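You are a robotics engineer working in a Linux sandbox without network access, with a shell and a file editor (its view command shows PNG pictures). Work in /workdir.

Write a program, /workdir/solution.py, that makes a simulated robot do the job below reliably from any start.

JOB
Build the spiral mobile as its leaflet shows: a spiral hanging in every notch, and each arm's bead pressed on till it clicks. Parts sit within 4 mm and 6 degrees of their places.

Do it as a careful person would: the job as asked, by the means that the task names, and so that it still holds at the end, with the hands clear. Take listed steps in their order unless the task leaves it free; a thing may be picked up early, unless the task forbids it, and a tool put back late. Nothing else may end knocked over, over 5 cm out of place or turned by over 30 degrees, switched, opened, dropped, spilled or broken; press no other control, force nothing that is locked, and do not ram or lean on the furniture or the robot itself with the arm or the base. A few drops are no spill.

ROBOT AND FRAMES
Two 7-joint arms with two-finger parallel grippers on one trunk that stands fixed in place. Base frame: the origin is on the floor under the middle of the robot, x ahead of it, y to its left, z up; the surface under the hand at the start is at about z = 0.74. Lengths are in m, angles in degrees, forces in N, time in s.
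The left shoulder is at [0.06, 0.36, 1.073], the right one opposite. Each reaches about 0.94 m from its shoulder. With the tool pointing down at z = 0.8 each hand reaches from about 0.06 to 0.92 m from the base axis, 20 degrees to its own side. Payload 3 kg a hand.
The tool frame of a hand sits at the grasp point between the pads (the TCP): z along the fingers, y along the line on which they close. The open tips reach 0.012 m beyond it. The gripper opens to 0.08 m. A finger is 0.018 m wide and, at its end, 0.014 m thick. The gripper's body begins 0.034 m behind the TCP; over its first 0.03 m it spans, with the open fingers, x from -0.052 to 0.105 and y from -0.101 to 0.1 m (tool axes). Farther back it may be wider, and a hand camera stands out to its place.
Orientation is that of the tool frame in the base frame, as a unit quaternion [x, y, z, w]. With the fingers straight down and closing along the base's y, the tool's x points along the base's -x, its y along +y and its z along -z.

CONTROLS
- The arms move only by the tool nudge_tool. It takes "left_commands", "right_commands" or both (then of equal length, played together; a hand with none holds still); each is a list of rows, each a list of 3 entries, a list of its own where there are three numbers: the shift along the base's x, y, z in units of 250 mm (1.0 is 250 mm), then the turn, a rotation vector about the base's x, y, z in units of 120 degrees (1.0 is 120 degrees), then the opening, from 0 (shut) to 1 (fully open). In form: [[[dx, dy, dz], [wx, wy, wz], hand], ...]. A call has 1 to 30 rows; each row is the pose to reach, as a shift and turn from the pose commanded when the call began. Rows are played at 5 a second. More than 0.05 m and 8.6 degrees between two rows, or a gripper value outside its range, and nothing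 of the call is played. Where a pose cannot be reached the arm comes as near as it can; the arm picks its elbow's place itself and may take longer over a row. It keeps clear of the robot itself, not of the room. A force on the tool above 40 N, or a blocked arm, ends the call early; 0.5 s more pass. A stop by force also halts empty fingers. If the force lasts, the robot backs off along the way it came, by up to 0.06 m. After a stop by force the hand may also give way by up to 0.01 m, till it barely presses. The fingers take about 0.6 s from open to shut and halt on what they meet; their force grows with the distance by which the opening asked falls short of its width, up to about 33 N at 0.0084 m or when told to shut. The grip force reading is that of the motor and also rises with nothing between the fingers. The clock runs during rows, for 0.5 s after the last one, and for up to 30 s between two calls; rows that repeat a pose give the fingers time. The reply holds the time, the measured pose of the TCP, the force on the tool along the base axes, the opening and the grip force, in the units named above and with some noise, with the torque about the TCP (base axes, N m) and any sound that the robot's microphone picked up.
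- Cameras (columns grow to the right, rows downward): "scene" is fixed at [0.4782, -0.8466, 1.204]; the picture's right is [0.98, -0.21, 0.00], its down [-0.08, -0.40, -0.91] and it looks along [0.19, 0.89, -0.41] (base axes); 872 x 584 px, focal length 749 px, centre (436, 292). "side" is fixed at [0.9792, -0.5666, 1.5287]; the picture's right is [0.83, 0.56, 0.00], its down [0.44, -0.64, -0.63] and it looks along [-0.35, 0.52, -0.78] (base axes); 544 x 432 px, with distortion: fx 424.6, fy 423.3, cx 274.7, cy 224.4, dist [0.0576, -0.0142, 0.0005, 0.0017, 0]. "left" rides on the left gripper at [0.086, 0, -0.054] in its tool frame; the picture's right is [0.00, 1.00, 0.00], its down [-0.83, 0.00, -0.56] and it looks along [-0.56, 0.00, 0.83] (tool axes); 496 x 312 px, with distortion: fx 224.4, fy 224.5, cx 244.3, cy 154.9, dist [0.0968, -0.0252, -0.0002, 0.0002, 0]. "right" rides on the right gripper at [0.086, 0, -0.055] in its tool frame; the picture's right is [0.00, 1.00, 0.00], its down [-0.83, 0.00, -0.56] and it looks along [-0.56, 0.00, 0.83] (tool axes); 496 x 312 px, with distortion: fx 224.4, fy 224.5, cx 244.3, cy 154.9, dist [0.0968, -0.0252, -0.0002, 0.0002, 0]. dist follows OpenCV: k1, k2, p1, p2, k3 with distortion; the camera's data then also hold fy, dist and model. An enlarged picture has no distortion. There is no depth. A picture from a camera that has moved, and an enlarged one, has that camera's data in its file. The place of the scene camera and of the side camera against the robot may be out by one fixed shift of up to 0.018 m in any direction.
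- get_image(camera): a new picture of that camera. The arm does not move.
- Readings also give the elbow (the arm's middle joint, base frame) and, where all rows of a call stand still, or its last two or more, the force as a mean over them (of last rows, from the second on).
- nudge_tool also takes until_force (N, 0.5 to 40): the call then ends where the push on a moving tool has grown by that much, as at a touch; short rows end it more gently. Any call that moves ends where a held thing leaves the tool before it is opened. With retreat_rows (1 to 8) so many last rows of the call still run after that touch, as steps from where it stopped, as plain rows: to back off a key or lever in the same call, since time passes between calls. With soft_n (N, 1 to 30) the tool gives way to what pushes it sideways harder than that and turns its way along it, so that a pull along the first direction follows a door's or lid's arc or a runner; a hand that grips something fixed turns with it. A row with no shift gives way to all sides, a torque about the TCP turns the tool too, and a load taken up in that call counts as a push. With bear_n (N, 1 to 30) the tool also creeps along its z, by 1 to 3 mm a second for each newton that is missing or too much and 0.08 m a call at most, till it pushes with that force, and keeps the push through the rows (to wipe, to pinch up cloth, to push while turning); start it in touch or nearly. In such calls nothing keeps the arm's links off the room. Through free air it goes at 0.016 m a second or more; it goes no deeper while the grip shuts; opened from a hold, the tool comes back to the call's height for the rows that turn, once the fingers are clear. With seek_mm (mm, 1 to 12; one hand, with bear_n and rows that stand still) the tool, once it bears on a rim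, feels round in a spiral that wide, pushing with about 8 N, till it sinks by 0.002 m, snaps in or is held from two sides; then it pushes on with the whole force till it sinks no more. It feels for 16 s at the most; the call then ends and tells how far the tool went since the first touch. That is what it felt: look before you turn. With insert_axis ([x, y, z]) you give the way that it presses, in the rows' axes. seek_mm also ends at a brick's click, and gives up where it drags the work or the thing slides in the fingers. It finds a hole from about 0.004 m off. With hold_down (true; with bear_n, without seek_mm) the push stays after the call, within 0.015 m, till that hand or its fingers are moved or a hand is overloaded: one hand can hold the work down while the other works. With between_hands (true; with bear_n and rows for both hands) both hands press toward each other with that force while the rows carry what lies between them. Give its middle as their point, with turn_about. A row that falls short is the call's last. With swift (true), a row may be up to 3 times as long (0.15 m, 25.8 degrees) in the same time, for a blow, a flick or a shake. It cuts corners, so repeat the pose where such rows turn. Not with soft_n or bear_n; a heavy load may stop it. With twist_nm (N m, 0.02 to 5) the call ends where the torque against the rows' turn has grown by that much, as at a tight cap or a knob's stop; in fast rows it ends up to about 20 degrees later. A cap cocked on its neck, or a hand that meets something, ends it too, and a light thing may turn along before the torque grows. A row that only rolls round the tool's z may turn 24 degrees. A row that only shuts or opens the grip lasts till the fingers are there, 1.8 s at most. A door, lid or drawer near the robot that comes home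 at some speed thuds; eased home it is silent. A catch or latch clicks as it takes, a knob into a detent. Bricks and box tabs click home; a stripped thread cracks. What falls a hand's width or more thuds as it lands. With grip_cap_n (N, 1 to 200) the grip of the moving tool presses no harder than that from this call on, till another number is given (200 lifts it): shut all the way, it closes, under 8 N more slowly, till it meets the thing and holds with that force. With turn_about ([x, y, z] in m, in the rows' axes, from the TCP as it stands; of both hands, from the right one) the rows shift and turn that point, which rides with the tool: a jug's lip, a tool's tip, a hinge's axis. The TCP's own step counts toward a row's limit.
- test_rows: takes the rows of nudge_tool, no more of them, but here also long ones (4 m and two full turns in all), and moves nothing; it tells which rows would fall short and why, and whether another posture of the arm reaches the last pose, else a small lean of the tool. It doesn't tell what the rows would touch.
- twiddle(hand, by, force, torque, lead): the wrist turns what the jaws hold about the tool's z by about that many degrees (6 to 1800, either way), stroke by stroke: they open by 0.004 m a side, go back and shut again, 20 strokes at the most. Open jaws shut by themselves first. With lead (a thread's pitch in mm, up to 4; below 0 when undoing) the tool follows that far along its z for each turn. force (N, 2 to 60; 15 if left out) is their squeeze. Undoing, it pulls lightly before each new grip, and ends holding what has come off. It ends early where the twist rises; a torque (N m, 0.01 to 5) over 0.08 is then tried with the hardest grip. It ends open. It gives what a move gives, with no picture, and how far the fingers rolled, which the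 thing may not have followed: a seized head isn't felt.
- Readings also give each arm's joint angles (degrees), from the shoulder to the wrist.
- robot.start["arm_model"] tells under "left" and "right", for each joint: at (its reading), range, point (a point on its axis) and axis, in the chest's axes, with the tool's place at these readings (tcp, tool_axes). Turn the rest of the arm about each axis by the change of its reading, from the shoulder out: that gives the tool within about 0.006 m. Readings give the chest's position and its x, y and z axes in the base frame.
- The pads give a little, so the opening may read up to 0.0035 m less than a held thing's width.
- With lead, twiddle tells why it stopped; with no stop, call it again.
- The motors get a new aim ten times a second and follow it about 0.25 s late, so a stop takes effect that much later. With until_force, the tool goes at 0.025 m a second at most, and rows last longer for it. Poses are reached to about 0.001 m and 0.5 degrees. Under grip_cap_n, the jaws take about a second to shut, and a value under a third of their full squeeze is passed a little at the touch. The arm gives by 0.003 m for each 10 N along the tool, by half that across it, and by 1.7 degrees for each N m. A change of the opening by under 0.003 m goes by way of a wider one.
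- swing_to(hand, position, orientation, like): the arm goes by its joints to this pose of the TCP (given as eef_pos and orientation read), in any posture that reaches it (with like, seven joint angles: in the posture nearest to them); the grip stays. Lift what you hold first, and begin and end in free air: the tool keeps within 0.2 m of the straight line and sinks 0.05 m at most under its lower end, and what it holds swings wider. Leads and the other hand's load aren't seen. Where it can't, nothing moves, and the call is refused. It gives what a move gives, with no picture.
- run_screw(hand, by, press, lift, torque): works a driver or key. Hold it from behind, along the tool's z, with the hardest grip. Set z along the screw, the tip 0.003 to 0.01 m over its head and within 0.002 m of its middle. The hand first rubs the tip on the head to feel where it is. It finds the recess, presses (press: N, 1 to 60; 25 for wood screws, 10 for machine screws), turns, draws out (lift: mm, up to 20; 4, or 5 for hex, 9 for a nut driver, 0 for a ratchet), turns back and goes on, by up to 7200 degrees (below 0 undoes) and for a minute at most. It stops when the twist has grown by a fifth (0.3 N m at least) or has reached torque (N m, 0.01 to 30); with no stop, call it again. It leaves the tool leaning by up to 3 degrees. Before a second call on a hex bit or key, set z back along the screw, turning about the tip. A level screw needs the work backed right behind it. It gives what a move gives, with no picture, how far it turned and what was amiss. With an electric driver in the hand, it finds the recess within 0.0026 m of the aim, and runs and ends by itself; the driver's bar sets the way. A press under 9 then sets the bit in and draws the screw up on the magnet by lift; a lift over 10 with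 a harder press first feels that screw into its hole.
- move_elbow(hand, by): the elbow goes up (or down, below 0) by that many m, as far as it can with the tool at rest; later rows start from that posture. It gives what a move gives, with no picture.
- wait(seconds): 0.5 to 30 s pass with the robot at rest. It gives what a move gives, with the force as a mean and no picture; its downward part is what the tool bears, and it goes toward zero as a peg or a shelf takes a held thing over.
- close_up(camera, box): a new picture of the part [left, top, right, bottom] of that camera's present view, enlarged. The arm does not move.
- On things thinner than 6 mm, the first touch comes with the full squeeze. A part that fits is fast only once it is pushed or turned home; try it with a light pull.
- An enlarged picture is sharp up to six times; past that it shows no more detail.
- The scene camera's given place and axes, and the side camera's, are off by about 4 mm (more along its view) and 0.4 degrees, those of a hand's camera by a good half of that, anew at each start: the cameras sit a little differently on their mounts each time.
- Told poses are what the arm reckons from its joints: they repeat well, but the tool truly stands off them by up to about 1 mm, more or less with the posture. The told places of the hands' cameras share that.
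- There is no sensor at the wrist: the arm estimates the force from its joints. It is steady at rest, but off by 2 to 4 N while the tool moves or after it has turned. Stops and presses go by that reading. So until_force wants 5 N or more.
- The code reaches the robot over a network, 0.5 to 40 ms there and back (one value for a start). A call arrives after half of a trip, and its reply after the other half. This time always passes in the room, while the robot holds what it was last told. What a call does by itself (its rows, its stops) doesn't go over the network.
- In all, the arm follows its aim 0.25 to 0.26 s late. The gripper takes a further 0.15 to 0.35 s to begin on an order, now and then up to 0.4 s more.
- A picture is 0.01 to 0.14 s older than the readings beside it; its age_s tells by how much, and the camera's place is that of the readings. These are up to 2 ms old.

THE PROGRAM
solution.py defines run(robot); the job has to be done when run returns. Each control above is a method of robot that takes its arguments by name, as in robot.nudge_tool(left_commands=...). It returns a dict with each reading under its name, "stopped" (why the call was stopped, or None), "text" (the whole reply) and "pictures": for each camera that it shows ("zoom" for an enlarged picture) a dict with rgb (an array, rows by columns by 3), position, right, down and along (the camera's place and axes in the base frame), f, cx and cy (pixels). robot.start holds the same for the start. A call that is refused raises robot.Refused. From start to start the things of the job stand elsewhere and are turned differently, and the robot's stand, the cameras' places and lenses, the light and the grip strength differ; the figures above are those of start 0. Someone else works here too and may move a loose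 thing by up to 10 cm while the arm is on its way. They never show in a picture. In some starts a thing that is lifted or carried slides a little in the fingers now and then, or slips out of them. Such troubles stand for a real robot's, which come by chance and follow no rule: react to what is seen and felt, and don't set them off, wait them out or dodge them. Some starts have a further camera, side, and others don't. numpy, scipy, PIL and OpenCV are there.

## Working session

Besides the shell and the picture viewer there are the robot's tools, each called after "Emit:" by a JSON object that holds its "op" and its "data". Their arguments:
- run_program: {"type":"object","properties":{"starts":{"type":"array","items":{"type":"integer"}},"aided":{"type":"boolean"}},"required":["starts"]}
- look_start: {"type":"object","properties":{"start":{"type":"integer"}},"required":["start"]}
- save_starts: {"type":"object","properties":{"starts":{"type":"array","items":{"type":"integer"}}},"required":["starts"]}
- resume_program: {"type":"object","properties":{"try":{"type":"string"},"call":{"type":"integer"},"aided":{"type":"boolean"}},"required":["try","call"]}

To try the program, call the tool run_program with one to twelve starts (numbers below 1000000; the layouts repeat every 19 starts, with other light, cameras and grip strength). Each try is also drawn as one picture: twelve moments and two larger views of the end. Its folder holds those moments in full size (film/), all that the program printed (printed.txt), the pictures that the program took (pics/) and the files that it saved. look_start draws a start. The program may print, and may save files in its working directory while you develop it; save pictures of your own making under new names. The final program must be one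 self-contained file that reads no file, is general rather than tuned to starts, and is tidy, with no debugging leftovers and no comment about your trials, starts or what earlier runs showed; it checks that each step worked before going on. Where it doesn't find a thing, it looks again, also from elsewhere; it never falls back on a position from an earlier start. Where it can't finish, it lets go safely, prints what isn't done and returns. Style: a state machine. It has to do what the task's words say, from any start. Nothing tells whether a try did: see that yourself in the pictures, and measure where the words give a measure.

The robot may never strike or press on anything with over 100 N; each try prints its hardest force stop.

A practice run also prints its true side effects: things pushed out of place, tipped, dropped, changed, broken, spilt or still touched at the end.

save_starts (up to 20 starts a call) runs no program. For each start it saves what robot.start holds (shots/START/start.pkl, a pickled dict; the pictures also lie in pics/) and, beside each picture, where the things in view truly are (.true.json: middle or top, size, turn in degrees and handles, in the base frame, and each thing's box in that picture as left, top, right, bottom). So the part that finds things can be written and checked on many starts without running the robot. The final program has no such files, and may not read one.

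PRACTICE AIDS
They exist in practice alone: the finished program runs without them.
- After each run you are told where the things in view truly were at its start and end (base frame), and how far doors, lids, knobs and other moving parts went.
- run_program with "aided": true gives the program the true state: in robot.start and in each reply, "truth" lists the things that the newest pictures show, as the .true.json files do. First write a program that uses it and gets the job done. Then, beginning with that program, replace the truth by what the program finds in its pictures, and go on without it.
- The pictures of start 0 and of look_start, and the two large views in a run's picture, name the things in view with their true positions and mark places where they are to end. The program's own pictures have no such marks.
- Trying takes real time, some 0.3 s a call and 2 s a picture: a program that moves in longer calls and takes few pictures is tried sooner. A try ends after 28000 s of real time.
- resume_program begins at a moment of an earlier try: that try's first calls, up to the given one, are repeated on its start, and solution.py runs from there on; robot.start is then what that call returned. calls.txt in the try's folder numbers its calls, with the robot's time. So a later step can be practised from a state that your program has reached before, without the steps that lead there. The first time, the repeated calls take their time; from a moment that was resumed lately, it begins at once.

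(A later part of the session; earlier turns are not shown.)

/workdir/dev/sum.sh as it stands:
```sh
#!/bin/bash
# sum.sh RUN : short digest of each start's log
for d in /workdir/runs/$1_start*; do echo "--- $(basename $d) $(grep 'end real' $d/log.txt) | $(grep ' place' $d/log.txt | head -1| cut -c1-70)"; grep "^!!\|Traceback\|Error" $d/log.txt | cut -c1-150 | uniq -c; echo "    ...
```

```bash
cd /workdir; cat dev/tail.py; dev/sum.sh 027; grep -n "" runs/027_start6/log.txt | grep -B25 -A12 "^[0-9]*:!!" | head -120 | cut -c1-170
```

```text
# ======================= dev logging (not part of the final program)
import time as _time, traceback as _tb, sys as _sys, os as _os, pickle as _pk
np.set_printoptions(precision=4, suppress=True, linewidth=220)
_D = dict(n=0, pic=0, truth=[], t0=_time.time(), link=None)
def log(*a):
    with open('log.txt', 'a') as f: _print(*a, file=f)
_print = print
def print(*a): _print(*a); log('!!', *a)
def _where():
    return '<'.join([f.name for f in _tb.extract_stack()[:-2] if f.name not in ('call','play','run','<module>','wrapped','__exit__','_call','_fit_pose','fit_bead','fitted','<listcomp>','<genexpr>') and 'solution' in f.filename][::-1][:4])
_call0 = Link.call
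def _call(self, control, **k):
    _D['link'] = self
    r = _call0(self, control, **k); _D['n'] += 1
    if r.get('truth'): _D['truth'] = r['truth']
    if control not in ('close_up', 'get_image'):
        h = k.get('hand') or ('left' if 'left_commands' in k else 'right')
        extra = [l for l in r['text'].split('\n') if l and not l.startswith(('left_','right_','time','chest','left joints','right joints','stops so','stopped in'))]
        log(f"[{_D['n']}] t={r['time']:.0f} {control[:5]} {h[0]} {_where()} p={r[h+'_eef_pos']} F={r[h+'_force']} o={r[h+'_opening']} q={[round(a) for a in r[h+'_joint angles']]} {(r['stopped'] or '')[:90]} {[e[:150] for e in extra] or ''}")
    return r
Link.call = _call
def _draw(view, rows):
    im = (np.clip(view.rgb / np.percentile(view.rgb, 99.5), 0, 1) ** 0.7 * 255).astype('u1')[..., ::-1].copy()
    for r, col in rows:
        for u in view.project(r[:, :3]): cv2.circle(im, tuple(int(a) for a in np.clip(u, -99, 2000) * 16), 13, col, -1, cv2.LINE_AA, 4)
    return im
_fit0 = fit_pose
def _fit_pose(outline, guess, shift, angle, views, hidden=None, pivot=None):
    pose, support = _fit0(outline, guess, shift, angle, views, hidden, pivot)
    w = _where()
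    if 'find_' not in w.split('<')[0]:
        _D['pic'] += 1; ims = []
        for v in views:
            r = placed(outline, pose, pose)(np.zeros(6), v)
            keep = (r[:, 15] > 0) & v.shows(r[:, :3]) & ~screened(r[:, :3], v.pose.p, v.screens if hidden is None else np.vstack([v.screens, hidden]))
            ims.append(_draw(v, [(r[keep], (0, 255, 0))])[:312, :496])
        im = np.hstack([cv2.copyMakeBorder(i, 0, 312 - i.shape[0], 0, 496 - i.shape[1], 0) for i in ims])
        t = f"{_D['pic']} {w.split('<')[0]} {support:.2f}"
        cv2.putText(im, t, (3, 13), 0, 0.5, (0, 0, 0), 3); cv2.putText(im, t, (3, 13), 0, 0.5, (0, 255, 255), 1)
        cv2.imwrite(f"f{_D['pic']:03d}.jpg", im, [1, 88])
        d = (pivot or guess).inverse(); a, b = d * guess, d * pose
        near = sorted(_D['truth'], key=lambda t: min(norm(np.array(t['centre']) - pose(o)) for o in ((0,0,0),(0.06,0,0),(-0.0565,0,0),(0,0,-.015))))[:1]
        tr = ''
        for t in near:
            k = t['name'].split()[-1]; mid = pose({'arm': (0.0605,0,0), 'spiral': (-0.0565,0,0), 'foot': (0,0,-.015)}.get(k, (0,0,0)))
            tr = f"| true {k} err={np.round((mid - t['centre']) * 1000, 1)} yaw={t['yaw']} tilt={t['tilt']}"
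        log(f"   fit {_D['pic']} {w} sup={support:.2f} p={pose.p} yaw={pose.yaw:.1f} d={np.round((b.p - a.p) * 1000, 1)} r={np.round(turn_of(b.R @ a.R.T), 1)} {tr}")
        if _os.environ.get('KEEP') or KEEP: _pk.dump(dict(views=[dict(rgb=v.rgb.astype('f2'), p=v.pose.p, R=v.pose.R, f=v.f, c=v.centre, covered=v.covered, screens=v.screens) for v in views], guess=(guess.p, guess.R), pose=(pose.p, pose.R), pivot=pivot and (pivot.p, pivot.R), hidden=hidden, shift=shift, angle=angle, where=w, truth=_D['truth']), open(f"k{_D['pic']:03d}.pkl", 'wb'))
    return pose, support
fit_pose = _fit_pose
_fb0 = fit_bead
def fit_bead(bead, shift, views, pivot=None):
    global _fit0
    r = _fb0(bead, shift, views, pivot); keep = _fit0; _fit0 = lambda *a: r
    try: return _fit_pose(bead.outline, bead.pose, shift, 0, views, None, pivot)
    finally: _fit0 = keep
KEEP = False
def _wrap(cls, name):
    f = getattr(cls, name)
    def wrapped(self, *a, **k):
        log(f"== {name} {[getattr(x, 'name', x) for x in a if not callable(x) and not isinstance(x, list)]} real={_time.time() - _D['t0']:.0f}")
        try: r = f(self, *a, **k)
        except Trouble as e:
            log('   trouble in', name, e); raise
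        if name == 'survey':
            log('   place', self.place, 'foot', self.mobile.foot.p, self.mobile.foot.yaw, 'leaflet', self.world.leaflet and self.world.leaflet.pose.p)
            for t in self.world.things: log('     ', t.name, t.middle, round(t.pose.yaw), round(t.merit, 2))
            for h in self.hands: log('   mount', h.mount.p * 1000, turn_of(h.mount.R), h.white)
            _pk.dump(dict(things=[(t.kind, t.pose.p, t.pose.R, t.colour, t.merit) for t in self.world.things], foot=(self.mobile.foot.p, self.mobile.foot.R), leaflet=self.world.leaflet and (self.world.leaflet.pose.p, self.world.leaflet.pose.R), bare=self.world.floor.bare, place=self.place), open('world.pkl', 'wb'))
        if name == 'ring_on':
            log('   ring off', r and round(r[1] * 1000, 1)); SIDE_VIEW and _side(self, a[0](X * 0.05), f"ring {a[2]} {r and round(r[1] * 1000, 1)}")
        if name == 'press_bead' and SIDE_VIEW: _side(self, self.mobile.arm(a[0])(X * 0.03), 'bead')
        if name == STOP_AFTER: raise SystemExit
        return r
    setattr(cls, name, wrapped)
STOP_AFTER = None; SIDE_VIEW = False
def _side(self, p, text):
    link = self.left.link; c = link.robot.start['pictures']['scene']; v = View(c); u = v.project(np.array(p)); w, h = v.size / 12
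    im = link.call('close_up', camera='scene', box=[float(x) for x in (u[0] - w, u[1] - h, u[0] + w, u[1] + h)])['pictures']['zoom']['rgb'][..., ::-1].copy()
    cv2.putText(im, text, (3, 25), 0, 0.9, (0, 0, 255), 2); cv2.imwrite(f"side{_D['pic']:03d}.jpg", im)
for _n in ('survey', 'clear', 'set_post', 'set_hub', 'fit_arm', 'hang_inner', 'hang_outer', 'press_bead', 'finish', 'turn_to', 'seat_arm', 'relay', 'take', 'put_back', 'ring_on', 'let_go'): _wrap(Builder, _n)
_run0 = run
def run(robot):
    try: _run0(robot)
    except SystemExit: pass
    except Exception: log(_tb.format_exc()); _print(_tb.format_exc()[-600:])
    log('end real', round(_time.time() - _D['t0']), 'calls', _D['n'], 'cpu', round(_time.process_time()))
--- 027_start12 end real 1433 calls 971 cpu 86 |    place [0.7  0.   0.77] foot [0.6282 0.0564 0.77  ] 6.51172053577154
      1 !! Trouble with the beads: the green bead slipped out of the left hand.
      1 !! Trouble with the beads: the purple bead slipped out of the left hand.
      1 !! The mobile is built.
    rings: -0.1 1.2 -0.5 -0.1 -0.3 1.6 1.4 0.7  relays: 0 seeks: 0
--- 027_start3 end real 1398 calls 1014 cpu 69 |    place [ 0.67 -0.05  0.77] foot [0.6304 0.0218 0.77  ] 4.92096794710
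      1 !! Trouble with making room for the mobile: the fingers missed the purple bead.
      1 !! Trouble with the arms in the hub: the arm doesn't go into the hub.
      1 !! The mobile is built.
    rings: 0.7 0.8 -0.2 0.6 0.8 0.1 0.6 0.1  relays: 4 seeks: 1
--- 027_start6 end real 1177 calls 832 cpu 89 |    place [0.64 0.07 0.77] foot [0.6042 0.1353 0.77  ] -4.8086190406648
      1 !! Trouble with making room for the mobile: the green bead slipped out of the left hand.
      1 !! Trouble with the post in the foot: the left hand was stopped on its way.
      9 !! Trouble with the beads: the green bead can't be moved.
      1 !! Not done: the beads; standing the mobile upright.
    rings: 0.3 0.8 0.7 0.5 0.2 -0.3 0.5 0.3  relays: 10 seeks: 0
--- 027_start9 end real 1433 calls 973 cpu 76 |    place [ 0.65 -0.07  0.77] foot [0.6754 0.0023 0.77  ] 7.78608715512
      1 !! Trouble with making room for the mobile: the fingers missed the purple bead.
      1 !! The mobile is built.
    rings: 3.2 3.1 2.4 2.5 0.4 0.4 3.4 1.2  relays: 4 seeks: 1
25:      hub [ 0.4765 -0.2093  0.762 ] 67 0.81
26:      arm [ 0.647  -0.2231  0.76  ] -5 0.64
27:      yellow spiral [0.7161 0.2814 0.754 ] 1 0.59
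28:      blue spiral [0.5116 0.3276 0.754 ] 5 0.55
29:      green bead [0.7432 0.1333 0.747 ] 0 0.64
30:      blue bead [0.4728 0.0939 0.747 ] 0 0.81
31:      yellow bead [0.462  0.1942 0.747 ] 0 0.74
32:      purple bead [ 0.4587 -0.1236  0.747 ] 0 0.83
33:   mount [2.1848 0.8056 0.074 ] [0.0066 0.0721 0.0097] [0.9281 0.9542 0.946 ]
34:   mount [ 2.6604 -1.1625  1.6689] [-0.0115 -0.112  -0.2749] [1.0283 0.9558 0.8849]
35:== clear ['green bead'] real=34
36:== relay ['green bead'] real=34
37:== take ['left', 'green bead', False] real=34
38:[27] t=35 swing l swing_to<swing<cross_to<travel p=[0.6517, 0.3418, 1.022] F=[1.6, -2.1, -4.7] o=0.0799 q=[1, 13, 1, 108, -2, 64, -87]  
39:[28] t=37 swing l swing_to<swing<cross_to<travel p=[0.7431, 0.1329, 0.8633] F=[2.8, -1.9, -7.6] o=0.0799 q=[18, 44, 1, 84, -1, 52, -161]  
40:   fit 1 close_in<take<relay<clear sup=1.00 p=[0.7444 0.1332 0.747 ] yaw=0.0 d=[-0.1 -0.2  0. ] r=[0. 0. 0.] | true bead err=[ 0.4 -1.8 -2. ] yaw=-168.0 tilt=0
41:[31] t=39 nudge l grip<take<relay<clear p=[0.743, 0.1332, 0.8634] F=[3.0, -2.4, -7.7] o=0.04 q=[18, 44, 1, 84, -1, 52, -161]  
42:[32] t=40 nudge l step<go<take<relay p=[0.7444, 0.1331, 0.8142] F=[1.7, -1.7, -5.2] o=0.04 q=[17, 49, 1, 83, -1, 48, -161]  
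43:[33] t=43 nudge l step<go<take<relay p=[0.7441, 0.1331, 0.7533] F=[0.4, 0.5, 0.5] o=0.04 q=[17, 56, 2, 80, -2, 44, -160]  
44:[34] t=45 nudge l grip<take<relay<clear p=[0.744, 0.1331, 0.7533] F=[0.8, 0.4, 0.6] o=0.0193 q=[17, 56, 2, 80, -2, 44, -160]  
45:[35] t=46 nudge l grip<take<relay<clear p=[0.744, 0.1331, 0.7533] F=[0.6, 0.4, 0.7] o=0.0185 q=[17, 56, 2, 80, -2, 44, -160]  
46:[36] t=48 nudge l step<go<leaving<take p=[0.7445, 0.1337, 0.8031] F=[-1.1, 0.7, -0.5] o=0.0185 q=[17, 50, 1, 82, -1, 47, -161]  
47:[37] t=50 nudge l step<travel<travel<lay_down p=[0.745, 0.1338, 0.8636] F=[-0.6, -1.3, -2.7] o=0.0085 q=[17, 44, 2, 83, -2, 52, -161]  ['heard: thud']
48:   trouble in relay the green bead slipped out of the left hand
49:   trouble in clear the green bead slipped out of the left hand
50:!! Trouble with making room for the mobile: the green bead slipped out of the left hand.
51:== set_post [None] real=50
52:[38] t=51 swing l swing_to<swing<cross_to<travel p=[0.7448, 0.1339, 0.8628] F=[-0.4, -1.9, -1.8] o=0.0 q=[17, 44, 2, 83, -2, 52, -161] stopped (left hand): the held th
53:   trouble in set_post the left hand was stopped on its way
54:!! Trouble with the post in the foot: the left hand was stopped on its way.
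55:== set_post [None] real=51
56:[39] t=54 swing l swing_to<swing<cross_to<travel p=[0.6531, 0.3431, 1.0222] F=[-0.7, 0.3, -0.3] o=0.0 q=[1, 13, 1, 108, -2, 64, -87]  
57:[40] t=56 swing l swing_to<swing<cross_to<travel p=[0.46, 0.4704, 1.1004] F=[-0.4, 1.6, 3.9] o=0.0 q=[-13, -18, -1, 132, -3, 76, -13]  
58:[41] t=59 swing r swing_to<swing<cross_to<travel p=[0.6677, -0.2745, 1.0088] F=[1.4, -2.9, 1.7] o=0.0799 q=[6, 9, 5, 121, -32, 38, -71]  
59:[42] t=61 swing r swing_to<swing<cross_to<travel p=[0.5743, 0.1094, 0.8667] F=[1.5, -1.9, 2.2] o=0.0799 q=[23, 38, 14, 109, -65, 2, -127]  
60:   fit 2 view_socket<set_post sup=1.00 p=[0.6058 0.1362 0.77  ] yaw=-8.0 d=[1.5 1.  0. ] r=[ 0.   0.  -3.2] | true foot err=[ 0.8 -0.8  0. ] yaw=-98.0 tilt=0
61:== take ['right', 'post', True] real=59
62:[44] t=64 swing r swing_to<swing<cross_to<travel p=[0.6949, -0.0099, 0.8658] F=[1.1, -1.3, 0.7] o=0.0799 q=[25, 38, 4, 101, -14, 22, -159]  
63:   fit 3 close_in<take<fetch<set_post sup=0.59 p=[ 0.6953 -0.0094  0.749 ] yaw=0.0 d=[ 0.  -0.8  0.2] r=[-0.7  0.   0. ] | true post err=[ 1.3 -1.4 -0. ] yaw=-71.0 til
64:[47] t=65 nudge r grip<take<fetch<set_post p=[0.6949, -0.0101, 0.8657] F=[0.7, -1.3, 1.2] o=0.04 q=[25, 38, 4, 101, -15, 22, -159]  
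65:[48] t=66 nudge r step<go<take<fetch p=[0.6956, -0.0095, 0.8156] F=[2.4, -1.5, 2.0] o=0.04 q=[26, 44, 2, 99, -16, 18, -156]  
66:[49] t=69 nudge r step<go<take<fetch p=[0.6954, -0.0095, 0.7558] F=[-1.6, -1.2, -0.4] o=0.04 q=[27, 52, 1, 95, -18, 13, -154]  
--
865:[805] t=1223 nudge l glide<cross_to<travel<travel p=[0.4872, 0.3888, 0.9344] F=[1.4, -1.9, -0.6] o=0.0182 q=[24, -4, -12, 152, -79, 56, -14]  
866:[806] t=1224 swing l swing_to<glide<cross_to<travel p=[0.4872, 0.3886, 0.9344] F=[2.1, -1.3, -0.2] o=0.0182 q=[24, -4, -12, 152, -79, 56, -15]  
867:[807] t=1227 nudge l glide<cross_to<travel<travel p=[0.4831, 0.2717, 0.9257] F=[4.0, -2.0, 1.0] o=0.0182 q=[33, 2, -1, 160, -116, 71, -7]  
868:[808] t=1228 swing l swing_to<glide<cross_to<travel p=[0.4834, 0.2718, 0.926] F=[3.9, -2.2, 1.2] o=0.0182 q=[33, 2, -1, 160, -116, 70, -8]  
869:[809] t=1230 nudge l glide<cross_to<travel<travel p=[0.4426, 0.0715, 0.9183] F=[2.6, -0.6, 1.2] o=0.0182 q=[46, 14, 11, 153, -123, 86, -12]  
870:[810] t=1232 swing l swing_to<glide<cross_to<travel p=[0.4427, 0.0713, 0.9182] F=[2.2, -0.7, 0.7] o=0.0181 q=[64, 14, -7, 152, -121, 82, -11]  
871:   fit 121 inspect<come_to_arm<press_bead sup=0.08 p=[0.449  0.0709 0.9181] yaw=0.4 d=[-0.1  0.5  0. ] r=[0. 0. 0.] | true spiral err=[-85.1   2.9  -2.4] yaw=-91.0 ti
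872:   fit 122 inspect<come_to_arm<press_bead sup=0.89 p=[0.449  0.0696 0.9181] yaw=0.4 d=[-0.1  1.8 -0. ] r=[0. 0. 0.] | true spiral err=[-85.1   1.6  -2.4] yaw=-91.0 ti
873:[812] t=1233 nudge l step<go<view_arm<come_to_arm p=[0.4622, 0.1309, 0.919] F=[3.1, -1.8, 0.1] o=0.0181 q=[60, 11, -11, 158, -129, 82, -7]  
874:[814] t=1234 nudge l step<go<view_arm<come_to_arm p=[0.4639, 0.0107, 0.9187] F=[1.5, -3.5, 0.2] o=0.0181 q=[63, 20, -4, 142, -118, 80, -15]  
875:   fit 123 view_arm<come_to_arm<press_bead sup=0.72 p=[0.5058 0.0661 0.928 ] yaw=2.9 d=[-2.2 -5.5 -0.6] r=[ 0.  -0.5  2.2] | true arm err=[ 1.2 -0.8  0.2] yaw=-88.0 t
876:[816] t=1236 nudge l step<go<press_bead p=[0.4712, 0.0661, 0.9271] F=[1.7, -3.2, 1.3] o=0.0181 q=[62, 17, -6, 148, -121, 84, -12]  
877:[817] t=1236 nudge l step<go<press_bead p=[0.49, 0.0672, 0.9282] F=[2.1, -2.8, 1.7] o=0.0181 q=[60, 18, -8, 146, -123, 83, -12]  
878:[818] t=1242 nudge l step<go<press<click_on p=[0.5091, 0.067, 0.9284] F=[-9.5, -1.0, 0.4] o=0.0181 q=[61, 19, -11, 144, -125, 80, -12]  ['heard: snap']
879:[819] t=1243 nudge l step<go<press<click_on p=[0.5113, 0.0673, 0.928] F=[-15.0, -0.8, 0.0] o=0.0181 q=[61, 19, -11, 144, -126, 80, -12]  
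880:[820] t=1244 nudge l step<go<press<click_on p=[0.5119, 0.0684, 0.9288] F=[-17.2, -1.7, -0.9] o=0.0181 q=[61, 19, -11, 144, -125, 80, -12]  
881:[821] t=1246 nudge l grip<press_bead p=[0.5197, 0.0709, 0.9304] F=[-0.1, 0.8, -0.7] o=0.04 q=[60, 20, -11, 143, -125, 80, -12]  
882:[822] t=1248 nudge l step<go<leaving<press_bead p=[0.4413, 0.0637, 0.9259] F=[-0.2, 0.6, -1.1] o=0.04 q=[66, 16, -6, 150, -116, 86, -11]  
883:[823] t=1249 nudge r grip<release_hub<press_bead p=[0.6389, 0.0723, 0.9517] F=[-1.4, -0.4, 0.4] o=0.0685 q=[34, 38, 4, 81, -3, 61, -142]  
884:[824] t=1251 nudge r step<release_hub<press_bead p=[0.639, 0.0719, 1.0315] F=[-0.4, 0.4, 0.2] o=0.0685 q=[33, 34, 5, 76, -3, 71, -142]  
885:[825] t=1252 nudge r grip<release_hub<press_bead p=[0.6389, 0.0719, 1.0317] F=[-0.4, -0.2, -0.2] o=0.0799 q=[33, 34, 5, 76, -3, 71, -142]  
886:== press_bead [0] real=1158
887:== relay ['green bead'] real=1159
888:   trouble in relay the green bead can't be moved
889:   trouble in press_bead the green bead can't be moved
890:!! Trouble with the beads: the green bead can't be moved.
891:== press_bead [0] real=1159
892:== relay ['green bead'] real=1160
893:   trouble in relay the green bead can't be moved
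894:   trouble in press_bead the green bead can't be moved
895:!! Trouble with the beads: the green bead can't be moved.
896:== press_bead [0] real=1161
897:== relay ['green bead'] real=1162
898:   trouble in relay the green bead can't be moved
899:   trouble in press_bead the green bead can't be moved
900:!! Trouble with the beads: the green bead can't be moved.
901:== let_go [] real=1163
902:[826] t=1258 nudge l step<travel<travel<visit p=[0.4415, 0.0647, 0.9653] F=[0.2, 0.8, -0.9] o=0.04 q=[65, 8, -6, 153, -117, 84, -16]  
903:[827] t=1260 swing l swing_to<swing<cross_to<travel p=[0.5353, 0.3439, 1.1441] F=[-0.5, 0.2, 1.0] o=0.04 q=[29, -17, -3, 150, -103, 82, -16]  
904:[828] t=1262 swing l swing_to<swing<cross_to<travel p=[0.4361, 0.5384, 1.1588] F=[-2.1, 3.4, -1.3] o=0.04 q=[1, -27, -3, 143, -60, 80, -15]  
905:[829] t=1265 swing l swing_to<swing<cross_to<travel p=[0.3576, 0.5942, 1.2153] F=[-1.9, 2.6, -0.3] o=0.04 q=[-29, -37, -1, 135, -17, 77, -13]  
906:[830] t=1267 swing l swing_to<swing<cross_to<travel p=[0.4596, 0.4705, 1.0999] F=[-3.7, 4.0, -2.4] o=0.04 q=[-14, -18, 0, 132, -3, 76, -13]  
907:[831] t=1269 swing r swing_to<swing<cross_to<travel p=[0.6308, -0.2478, 1.0952] F=[-0.6, 1.0, 1.1] o=0.0799 q=[10, 8, 1, 104, -3, 73, -78]  
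908:[832] t=1271 swing r swing_to<swing<cross_to<travel p=[0.4602, -0.4701, 1.1002] F=[0.3, 1.7, -1.5] o=0.0799 q=[-12, -19, -2, 132, -3, 76, -13]  
909:== press_bead [0] real=1171
910:== relay ['green bead'] real=1171
911:   trouble in relay the green bead can't be moved
912:   trouble in press_bead the green bead can't be moved
913:!! Trouble with the beads: the green bead can't be moved.
914:== press_bead [0] real=1172
915:== relay ['green bead'] real=1172
916:   trouble in relay the green bead can't be moved
917:   trouble in press_bead the green bead can't be moved
918:!! Trouble with the beads: the green bead can't be moved.
919:== press_bead [0] real=1173
920:== relay ['green bead'] real=1174
921:   trouble in relay the green bead can't be moved
922:   trouble in press_bead the green bead can't be moved
923:!! Trouble with the beads: the green bead can't be moved.
924:== let_go [] real=1174
925:== press_bead [0] real=1174
926:== relay ['green bead'] real=1175
927:   trouble in relay the green bead can't be moved
928:   trouble in press_bead the green bead can't be moved
929:!! Trouble with the beads: the green bead can't be moved.
930:== press_bead [0] real=1175
931:== relay ['green bead'] real=1176
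932:   trouble in relay the green bead can't be moved
933:   trouble in press_bead the green bead can't be moved
934:!! Trouble with the beads: the green bead can't be moved.
935:== press_bead [0] real=1176
936:== relay ['green bead'] real=1177
937:   trouble in relay the green bead can't be moved
938:   trouble in press_bead the green bead can't be moved
939:!! Trouble with the beads: the green bead can't be moved.
940:== let_go [] real=1177
941:== let_go [] real=1177
```

```bash
cd /workdir; awk '/== press_bead \[1\]/,/== press_bead \[0\]/' runs/027_start9/log.txt | grep -v "swing_to<\|glide" | sed 's/q=\[[^]]*\]//' | cut -c1-210 | tail -24; echo; awk '/== press_bead \[3\]/,0' runs/027_start9/log.txt | grep -v "swing_to<\|glide" | sed 's/q=\[[^]]*\]//' | cut -c1-210 | tail -22; grep mount runs/027_start9/log.txt
```

```text
== turn_to [90] real=1077
[780] t=1179 nudge l step<travel<travel<park p=[0.5622, -0.2408, 0.9433] F=[-0.7, 0.6, 0.2] o=0.0178   
   fit 116 fit_hub<view_hub<grip_hub<press_bead sup=1.00 p=[ 0.6505 -0.0684  0.9259] yaw=90.6 d=[ 1.2 -0.3 -0.1] r=[ 0.5 -0.4  0.1] | true hub err=[ 1.5  0.6 -0.1] yaw=1.0 tilt=0
[787] t=1195 nudge r grip<grip_hub<press_bead p=[0.6505, -0.0694, 1.0323] F=[-0.5, -3.1, -3.1] o=0.0699   
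[788] t=1196 nudge r step<go<grip_hub<press_bead p=[0.6504, -0.0687, 0.9769] F=[-0.6, -1.7, -3.2] o=0.0699   
[789] t=1198 nudge r step<go<grip_hub<press_bead p=[0.6506, -0.0687, 0.9522] F=[0.6, 0.0, 1.0] o=0.0699   
[790] t=1200 nudge r grip<grip_hub<press_bead p=[0.6507, -0.0687, 0.9521] F=[0.6, -0.3, 0.8] o=0.0552   
[791] t=1201 nudge r step<grip_hub<press_bead p=[0.6489, -0.0694, 0.9523] F=[0.9, 0.1, 1.2] o=0.0552   
   fit 117 inspect<come_to_arm<press_bead sup=0.93 p=[ 0.4584 -0.071   0.9182] yaw=-179.2 d=[-0.1  0.2 -1.2] r=[0. 0. 0.] | true spiral err=[-87.4   1.   -3.3] yaw=-90.0 tilt=1
[800] t=1225 nudge l step<go<view_arm<come_to_arm p=[0.4724, -0.0102, 0.9187] F=[0.4, 2.1, -1.5] o=0.0178   
[802] t=1226 nudge l step<go<view_arm<come_to_arm p=[0.474, -0.1308, 0.9185] F=[-1.1, 4.5, -0.8] o=0.0178   
   fit 118 view_arm<come_to_arm<press_bead sup=0.73 p=[ 0.5169 -0.0725  0.9291] yaw=1.2 d=[-1.3 -2.3  0.4] r=[0.  0.4 0.6] | true arm err=[ 0.3 -0.3  0.4] yaw=-89.0 tilt=92
[804] t=1228 nudge l step<go<press_bead p=[0.4834, -0.0733, 0.9302] F=[-0.9, 1.4, -2.2] o=0.0178   
[805] t=1228 nudge l step<go<press_bead p=[0.5012, -0.0726, 0.9292] F=[-2.5, -0.4, -1.5] o=0.0178   
[806] t=1234 nudge l step<go<press<click_on p=[0.5171, -0.0734, 0.9303] F=[0.3, 2.9, -1.4] o=0.0178  stopped in row 23 (left hand): the force on the tool changed by as much as was asked; the  ['heard: snap']
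[807] t=1236 nudge l step<go<press<click_on p=[0.5202, -0.0732, 0.9304] F=[-11.1, 0.7, -0.7] o=0.0178   
[808] t=1238 nudge l step<go<press<click_on p=[0.5218, -0.0731, 0.9295] F=[-17.6, -1.9, 1.5] o=0.0178   
[809] t=1239 nudge l step<go<press<click_on p=[0.5236, -0.0729, 0.93] F=[-20.0, -2.9, -3.0] o=0.0181   
[810] t=1240 nudge l grip<press_bead p=[0.5346, -0.0691, 0.932] F=[1.0, -0.6, -0.1] o=0.0399   
[811] t=1242 nudge l step<go<leaving<press_bead p=[0.453, -0.0746, 0.9277] F=[2.1, -0.4, -0.9] o=0.0399   
[812] t=1244 nudge r grip<release_hub<press_bead p=[0.6525, -0.0706, 0.9528] F=[1.0, -0.5, 1.1] o=0.0683   
[813] t=1246 nudge r step<release_hub<press_bead p=[0.6525, -0.0709, 1.0331] F=[2.0, -0.9, 0.5] o=0.0683   
[814] t=1246 nudge r grip<release_hub<press_bead p=[0.6525, -0.0708, 1.0329] F=[2.1, -0.8, 0.5] o=0.08   
== press_bead [0] real=1175

[946] t=1473 nudge l step<travel<travel<come_to_arm p=[0.4597, 0.2203, 0.9596] F=[-2.2, -0.9, -1.1] o=0.0189   
[951] t=1485 nudge l step<go<travel<travel p=[0.4535, -0.0707, 0.9186] F=[-0.3, 1.3, 1.5] o=0.0189   
   fit 130 inspect<come_to_arm<press_bead sup=1.00 p=[ 0.4612 -0.0708  0.9197] yaw=-178.2 d=[-0.   0.2 -0.5] r=[0. 0. 0.] | true spiral err=[-82.   -1.6  -1.2] yaw=-91.0 tilt=1
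[953] t=1486 nudge l step<go<view_arm<come_to_arm p=[0.4723, -0.011, 0.9189] F=[0.9, 0.4, 0.5] o=0.0189   
[955] t=1488 nudge l step<go<view_arm<come_to_arm p=[0.4736, -0.1312, 0.9186] F=[-1.4, 2.8, 0.6] o=0.0189   
   fit 131 view_arm<come_to_arm<press_bead sup=0.82 p=[ 0.5179 -0.0693  0.9292] yaw=-0.2 d=[-0.2  0.9  0.5] r=[-0.   0.6 -0.7] | true arm err=[-0.6 -0.4 -0.8] yaw=-91.0 tilt=92
[957] t=1489 nudge l step<go<press_bead p=[0.4826, -0.0686, 0.9288] F=[-1.0, -1.2, 0.3] o=0.0189   
[958] t=1490 nudge l step<go<press_bead p=[0.5001, -0.068, 0.9286] F=[-3.6, -1.1, 0.1] o=0.0189   
[959] t=1495 nudge l step<go<press<click_on p=[0.5168, -0.0711, 0.9292] F=[-12.0, 3.7, -0.3] o=0.0189   ['heard: snap']
[960] t=1498 nudge l step<go<press<click_on p=[0.5209, -0.0706, 0.9292] F=[-19.6, -3.0, -0.8] o=0.0189   
[961] t=1499 nudge l step<go<press<click_on p=[0.5225, -0.0692, 0.9289] F=[-24.0, 0.6, -2.0] o=0.0189   
[962] t=1500 nudge l grip<press_bead p=[0.535, -0.0653, 0.9307] F=[0.4, 0.8, -1.8] o=0.0399   
[963] t=1502 nudge l step<go<leaving<press_bead p=[0.4512, -0.0694, 0.9282] F=[0.9, 1.1, -0.2] o=0.0399   
[964] t=1503 nudge r grip<release_hub<press_bead p=[0.6492, -0.0687, 0.9519] F=[1.3, -0.7, 0.2] o=0.0683   
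[965] t=1505 nudge r step<release_hub<press_bead p=[0.6488, -0.0687, 1.0319] F=[0.8, 0.0, -0.2] o=0.0683   
[966] t=1506 nudge r grip<release_hub<press_bead p=[0.6488, -0.0687, 1.0319] F=[0.8, -0.2, 0.1] o=0.08   
== finish [None] real=1427
== turn_to [-90] real=1427
== let_go [] real=1427
[967] t=1507 nudge l step<travel<travel<visit p=[0.4517, -0.0693, 0.9485] F=[2.1, 1.7, -2.5] o=0.0399   
!! The mobile is built.
end real 1433 calls 973 cpu 76
   mount [-0.092  -1.8862  0.9557] [0.0276 0.0323 0.0476] [1.3411 1.2564 1.1401]
   mount [ 0.1766  0.104  -3.1032] [-0.0136 -0.0337 -0.0549] [1.1743 1.1778 1.0875]
```

```bash
cd /workdir; for s in 3 9; do grep -B9 -m1 "trouble in take" runs/027_start$s/log.txt | cut -c1-200; grep -A12 -m1 "^!!" runs/027_start$s/log.txt | grep "fit\|==" | cut -c1-200; grep "purple bead \[" runs/027_start$s/log.txt; done; grep -B12 "trouble in fit_arm" runs/027_start3/log.txt | sed 's/q=\[[^]]*\]//' | cut -c1-220
```

```text
[46] t=66 swing l swing_to<swing<cross_to<travel p=[0.7598, 0.0472, 0.8634] F=[-0.3, 0.5, -0.1] o=0.08 q=[24, 54, 1, 66, 0, 60, 24]  
   fit 2 close_in<take<relay<clear sup=1.00 p=[0.7611 0.0486 0.747 ] yaw=0.0 d=[0.3 0.1 0. ] r=[0. 0. 0.] | true foot err=[129.1  24.6 -23. ] yaw=100.0 tilt=0
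[49] t=68 nudge l grip<take<relay<clear p=[0.7598, 0.0475, 0.8634] F=[-0.2, 0.0, -0.3] o=0.04 q=[24, 54, 1, 66, 0, 60, 24]  
[50] t=68 nudge l step<go<take<relay p=[0.7607, 0.0486, 0.8134] F=[-1.1, 1.8, -0.8] o=0.04 q=[24, 59, 1, 64, 0, 56, 24]  
[51] t=71 nudge l step<go<take<relay p=[0.7608, 0.0485, 0.7539] F=[1.0, -0.5, 1.8] o=0.04 q=[24, 66, 1, 61, -1, 53, 24]  
[52] t=75 nudge l grip<take<relay<clear p=[0.7609, 0.0485, 0.754] F=[1.3, -0.7, 1.7] o=0.0 q=[24, 66, 1, 61, -1, 53, 24]  
[53] t=76 nudge l grip<take<relay<clear p=[0.7609, 0.0485, 0.754] F=[1.3, -0.6, 1.7] o=0.0 q=[24, 66, 1, 61, -1, 53, 24]  
[54] t=77 nudge l grip<leaving<take<relay p=[0.7609, 0.0485, 0.754] F=[1.4, -0.8, 1.6] o=0.04 q=[24, 66, 1, 61, -1, 53, 24]  
[55] t=79 nudge l step<go<leaving<take p=[0.7614, 0.0488, 0.8032] F=[1.6, 0.5, -0.7] o=0.04 q=[24, 60, 1, 64, -1, 56, 24]  
   trouble in take the fingers missed the purple bead
== clear ['purple bead'] real=79
== relay ['purple bead'] real=79
== take ['left', 'purple bead', False] real=79
   fit 3 close_in<take<relay<clear sup=0.00 p=[0.7611 0.0493 0.747 ] yaw=0.0 d=[0.  0.8 0. ] r=[0. 0. 0.] | true foot err=[129.1  25.3 -23. ] yaw=100.0 tilt=0
   fit 4 close_in<take<relay<clear sup=0.99 p=[0.7886 0.1343 0.747 ] yaw=0.0 d=[ 0.1 -0.6  0. ] r=[0. 0. 0.] | true spiral err=[ 43.1 -19.7  -7. ] yaw=-89.0 tilt=90
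      purple bead [0.76   0.0489 0.747 ] 0 0.82
[46] t=72 swing r swing_to<swing<cross_to<travel p=[0.5852, -0.1397, 0.8634] F=[-0.9, -3.9, -1.1] o=0.08 q=[20, 22, 3, 123, -2, 35, -156]  
   fit 2 close_in<take<relay<clear sup=0.99 p=[ 0.5855 -0.1403  0.747 ] yaw=0.0 d=[-0.1 -0.3  0. ] r=[0. 0. 0.] | true post err=[-71.5  57.7  -2. ] yaw=-90.0 tilt=90
[49] t=74 nudge r grip<take<relay<clear p=[0.5851, -0.1397, 0.8633] F=[-1.0, -4.0, -0.9] o=0.0399 q=[20, 22, 3, 123, -2, 35, -156]  
[50] t=75 nudge r step<go<take<relay p=[0.586, -0.1402, 0.8139] F=[0.1, -2.5, -0.3] o=0.0399 q=[20, 28, 3, 122, -3, 30, -156]  
[51] t=78 nudge r step<go<take<relay p=[0.5855, -0.1399, 0.753] F=[-0.5, 0.2, -1.7] o=0.0399 q=[21, 36, 2, 120, -2, 24, -156]  
[52] t=83 nudge r grip<take<relay<clear p=[0.5854, -0.14, 0.7535] F=[-0.6, 0.5, -1.5] o=0.0 q=[21, 36, 2, 120, -2, 24, -156]  
[53] t=84 nudge r grip<take<relay<clear p=[0.5854, -0.14, 0.7534] F=[-0.5, 0.5, -1.4] o=0.0 q=[21, 36, 2, 120, -2, 24, -156]  
[54] t=85 nudge r grip<leaving<take<relay p=[0.5854, -0.14, 0.7535] F=[-0.5, 0.5, -1.5] o=0.0399 q=[21, 36, 2, 120, -2, 24, -156]  
[55] t=87 nudge r step<go<leaving<take p=[0.5861, -0.1412, 0.8033] F=[-1.2, -2.1, -0.8] o=0.0399 q=[20, 29, 3, 122, -3, 28, -156]  
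   trouble in take the fingers missed the purple bead
== clear ['purple bead'] real=86
== relay ['purple bead'] real=86
== take ['right', 'purple bead', False] real=86
   fit 3 close_in<take<relay<clear sup=0.00 p=[ 0.5856 -0.1404  0.747 ] yaw=0.0 d=[ 0.1 -0.1  0. ] r=[0. 0. 0.] | true post err=[-71.4  57.6  -2. ] yaw=-90.0 tilt=90
   fit 4 close_in<take<relay<clear sup=1.00 p=[ 0.5157 -0.119   0.747 ] yaw=0.0 d=[ 0.  -0.3  0. ] r=[0. 0. 0.] | true post err=[-141.3   79.    -2. ] yaw=-90.0 tilt=90
      purple bead [ 0.5848 -0.1418  0.747 ] 0 0.77
[301] t=424 nudge r step<go<fit_arm p=[0.6245, -0.145, 1.0069] F=[-2.5, 1.4, 1.4] o=0.0068   
[303] t=425 nudge r step<go<fit_arm p=[0.7155, -0.1447, 1.0069] F=[-0.5, 3.6, 0.9] o=0.0068   
   fit 48 fit_hub<fit_arm sup=0.90 p=[ 0.6686 -0.0437  0.9246] yaw=-179.3 d=[ 0.4 -0.7 -1. ] r=[-1.4 -0.1  0.3] | true hub err=[-1.4  0.3 -1.4] yaw=0.0 tilt=0
[305] t=426 nudge r step<go<insert_arm<fit_arm p=[0.6705, -0.1508, 0.9436] F=[-3.0, 2.9, 1.7] o=0.0068   
[306] t=427 nudge r step<go<insert_arm<fit_arm p=[0.6704, -0.1456, 0.9339] F=[-2.1, 2.1, 1.6] o=0.0068   
[307] t=430 swing l swing_to<swing<cross_to<travel p=[0.5081, 0.0639, 1.1132] F=[0.1, 0.4, 2.3] o=0.036   
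   fit 49 fit_hub<watch_hub<insert_arm<fit_arm sup=0.97 p=[ 0.67   -0.0448  0.9246] yaw=-179.3 d=[-1.4  1.1  0.1] r=[0.7 0.2 0. ] | true hub err=[ 0.  -0.8 -1.4] yaw=0.0 tilt=0
[309] t=432 nudge r step<go<insert_arm<fit_arm p=[0.6704, -0.1355, 0.9349] F=[-0.8, -1.4, 1.0] o=0.0068   
   fit 50 fit_hub<watch_hub<pushed<insert_arm sup=0.89 p=[ 0.6707 -0.038   0.9246] yaw=179.8 d=[-2.2 -5.7  0. ] r=[ 2.2  0.4 -0.9] | true hub err=[-0.3 -1.  -1.4] yaw=-1.0 tilt=2
[311] t=438 nudge r wiggle<insert_arm<fit_arm p=[0.6707, -0.1362, 0.9344] F=[-1.2, -1.1, 2.1] o=0.0068   
   fit 51 fit_hub<watch_hub<pushed<insert_arm sup=0.88 p=[ 0.6713 -0.0389  0.9246] yaw=179.8 d=[-2.7 -4.8  0. ] r=[ 1.6  0.2 -0.9] | true hub err=[ 0.3 -0.9 -1.4] yaw=-1.0 tilt=2
[313] t=440 nudge r step<go<insert_arm<fit_arm p=[0.6705, -0.166, 0.9328] F=[-0.2, 1.0, 0.3] o=0.0068   
   trouble in fit_arm the arm doesn't go into the hub
```

```bash
cd /workdir; awk '/== press_bead \[2\]/,/== press_bead \[1\]/' runs/027_start9/log.txt | grep -v "swing_to<\|glide" | sed 's/q=\[[^]]*\]//' | cut -c1-210 | tail -15; grep -B3 -A6 "thud" runs/027_start12/log.txt | sed 's/q=\[[^]]*\]//' | cut -c1-190
```

```text
   fit 112 view_arm<click_on<press_bead sup=0.54 p=[ 0.5116 -0.0692  0.9275] yaw=-0.7 d=[-6.5  0.2 -0.9] r=[-0.  -0.  -0.9] | true arm err=[ 3.1 -1.  -2.8] yaw=-90.0 tilt=91
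[735] t=1103 nudge l step<go<press<click_on p=[0.5207, -0.0697, 0.93] F=[-8.9, -0.2, -0.5] o=0.0181   
[736] t=1105 nudge l step<go<press<click_on p=[0.5223, -0.0713, 0.9299] F=[-12.0, 1.8, 0.0] o=0.0181   
[737] t=1106 nudge l step<go<press<click_on p=[0.5231, -0.0704, 0.9301] F=[-14.5, -4.1, 0.4] o=0.0181   
[738] t=1107 nudge l grip<click_on<press_bead p=[0.5298, -0.0681, 0.9321] F=[2.3, -3.3, 1.3] o=0.026   
[739] t=1109 nudge l grip<click_on<press_bead p=[0.5298, -0.0682, 0.932] F=[3.1, -3.9, -0.9] o=0.0178   ['heard: snap']
[740] t=1111 nudge l step<go<press<click_on p=[0.5269, -0.0686, 0.9306] F=[5.3, 1.1, 3.5] o=0.0178   
[741] t=1112 nudge l step<go<press<click_on p=[0.5226, -0.0704, 0.9303] F=[-0.7, 2.2, -1.5] o=0.0178   
[742] t=1113 nudge l step<go<press<click_on p=[0.5237, -0.0697, 0.9307] F=[-2.1, -3.1, -0.9] o=0.0178   
[743] t=1114 nudge l grip<press_bead p=[0.5239, -0.0697, 0.9307] F=[-2.5, -1.5, 1.7] o=0.0399   
[744] t=1116 nudge l step<go<leaving<press_bead p=[0.4529, -0.0696, 0.9284] F=[-1.0, -3.0, 1.2] o=0.0399   
[745] t=1118 nudge r grip<release_hub<press_bead p=[0.6523, -0.0698, 0.9524] F=[1.2, 0.1, -0.4] o=0.0685   
[746] t=1120 nudge r step<release_hub<press_bead p=[0.652, -0.0703, 1.0335] F=[-1.0, -0.7, -1.4] o=0.0685   
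[747] t=1121 nudge r grip<release_hub<press_bead p=[0.652, -0.0701, 1.0325] F=[-0.8, -1.0, -1.3] o=0.08   
== press_bead [1] real=1035
[827] t=1257 swing l swing_to<glide<cross_to<travel p=[0.5124, 0.2002, 0.9257] F=[0.9, 3.2, -2.3] o=0.0183   
[828] t=1260 nudge l glide<cross_to<travel<travel p=[0.5004, 0.0045, 0.9186] F=[0.6, 2.8, -4.2] o=0.0183   
   fit 125 inspect<come_to_arm<press_bead sup=0.81 p=[0.506  0.0058 0.9185] yaw=20.3 d=[-0.1 -1.3 -0.9] r=[0. 0. 0.] | true bead err=[ 1.   1.8 -0.5] yaw=-90.0 tilt=90
[830] t=1262 nudge l step<go<view_arm<come_to_arm p=[0.5199, 0.0644, 0.9189] F=[0.7, 2.1, -5.7] o=0.0  stopped in row 3 (left hand): the held thing left the tool; the commanded pose is now t
[831] t=1263 nudge r grip<release_hub<press_bead p=[0.6964, 0.0041, 0.9524] F=[-0.5, 2.3, -2.2] o=0.0676   
[832] t=1265 nudge r step<release_hub<press_bead p=[0.6965, 0.0041, 1.0322] F=[-1.3, 2.0, -3.6] o=0.0676   
[833] t=1266 nudge r grip<release_hub<press_bead p=[0.6965, 0.0041, 1.0322] F=[-1.5, 2.2, -3.2] o=0.0796   
   trouble in press_bead the green bead slipped out of the left hand
!! Trouble with the beads: the green bead slipped out of the left hand.
== press_bead [0] real=1188
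--
[917] t=1410 nudge l step<travel<travel<park p=[0.5013, -0.1721, 0.9436] F=[-1.5, 1.1, -3.4] o=0.0183   
[918] t=1414 nudge l glide<cross_to<travel<travel p=[0.5113, -0.001, 0.9422] F=[-1.5, -0.7, -1.7] o=0.0183   
[919] t=1416 nudge l glide<cross_to<travel<travel p=[0.5238, 0.1617, 0.9409] F=[-1.2, -1.5, -1.2] o=0.0183   
[920] t=1418 nudge l glide<cross_to<travel<travel p=[0.5383, 0.291, 0.9395] F=[-2.2, 1.1, -2.6] o=0.0  stopped in row 8 (left hand): the held thing left the tool; the commanded pose is now t
   trouble in press_bead the purple bead slipped out of the left hand
!! Trouble with the beads: the purple bead slipped out of the left hand.
== press_bead [3] real=1338
[921] t=1420 swing l swing_to<swing<cross_to<travel p=[0.5291, 0.3099, 1.0167] F=[-1.0, 1.1, -4.5] o=0.0   
[922] t=1423 swing l swing_to<swing<cross_to<travel p=[0.5001, 0.3305, 1.0998] F=[0.8, 2.0, -8.0] o=0.0   
== take ['left', 'purple bead', True] real=1341
```

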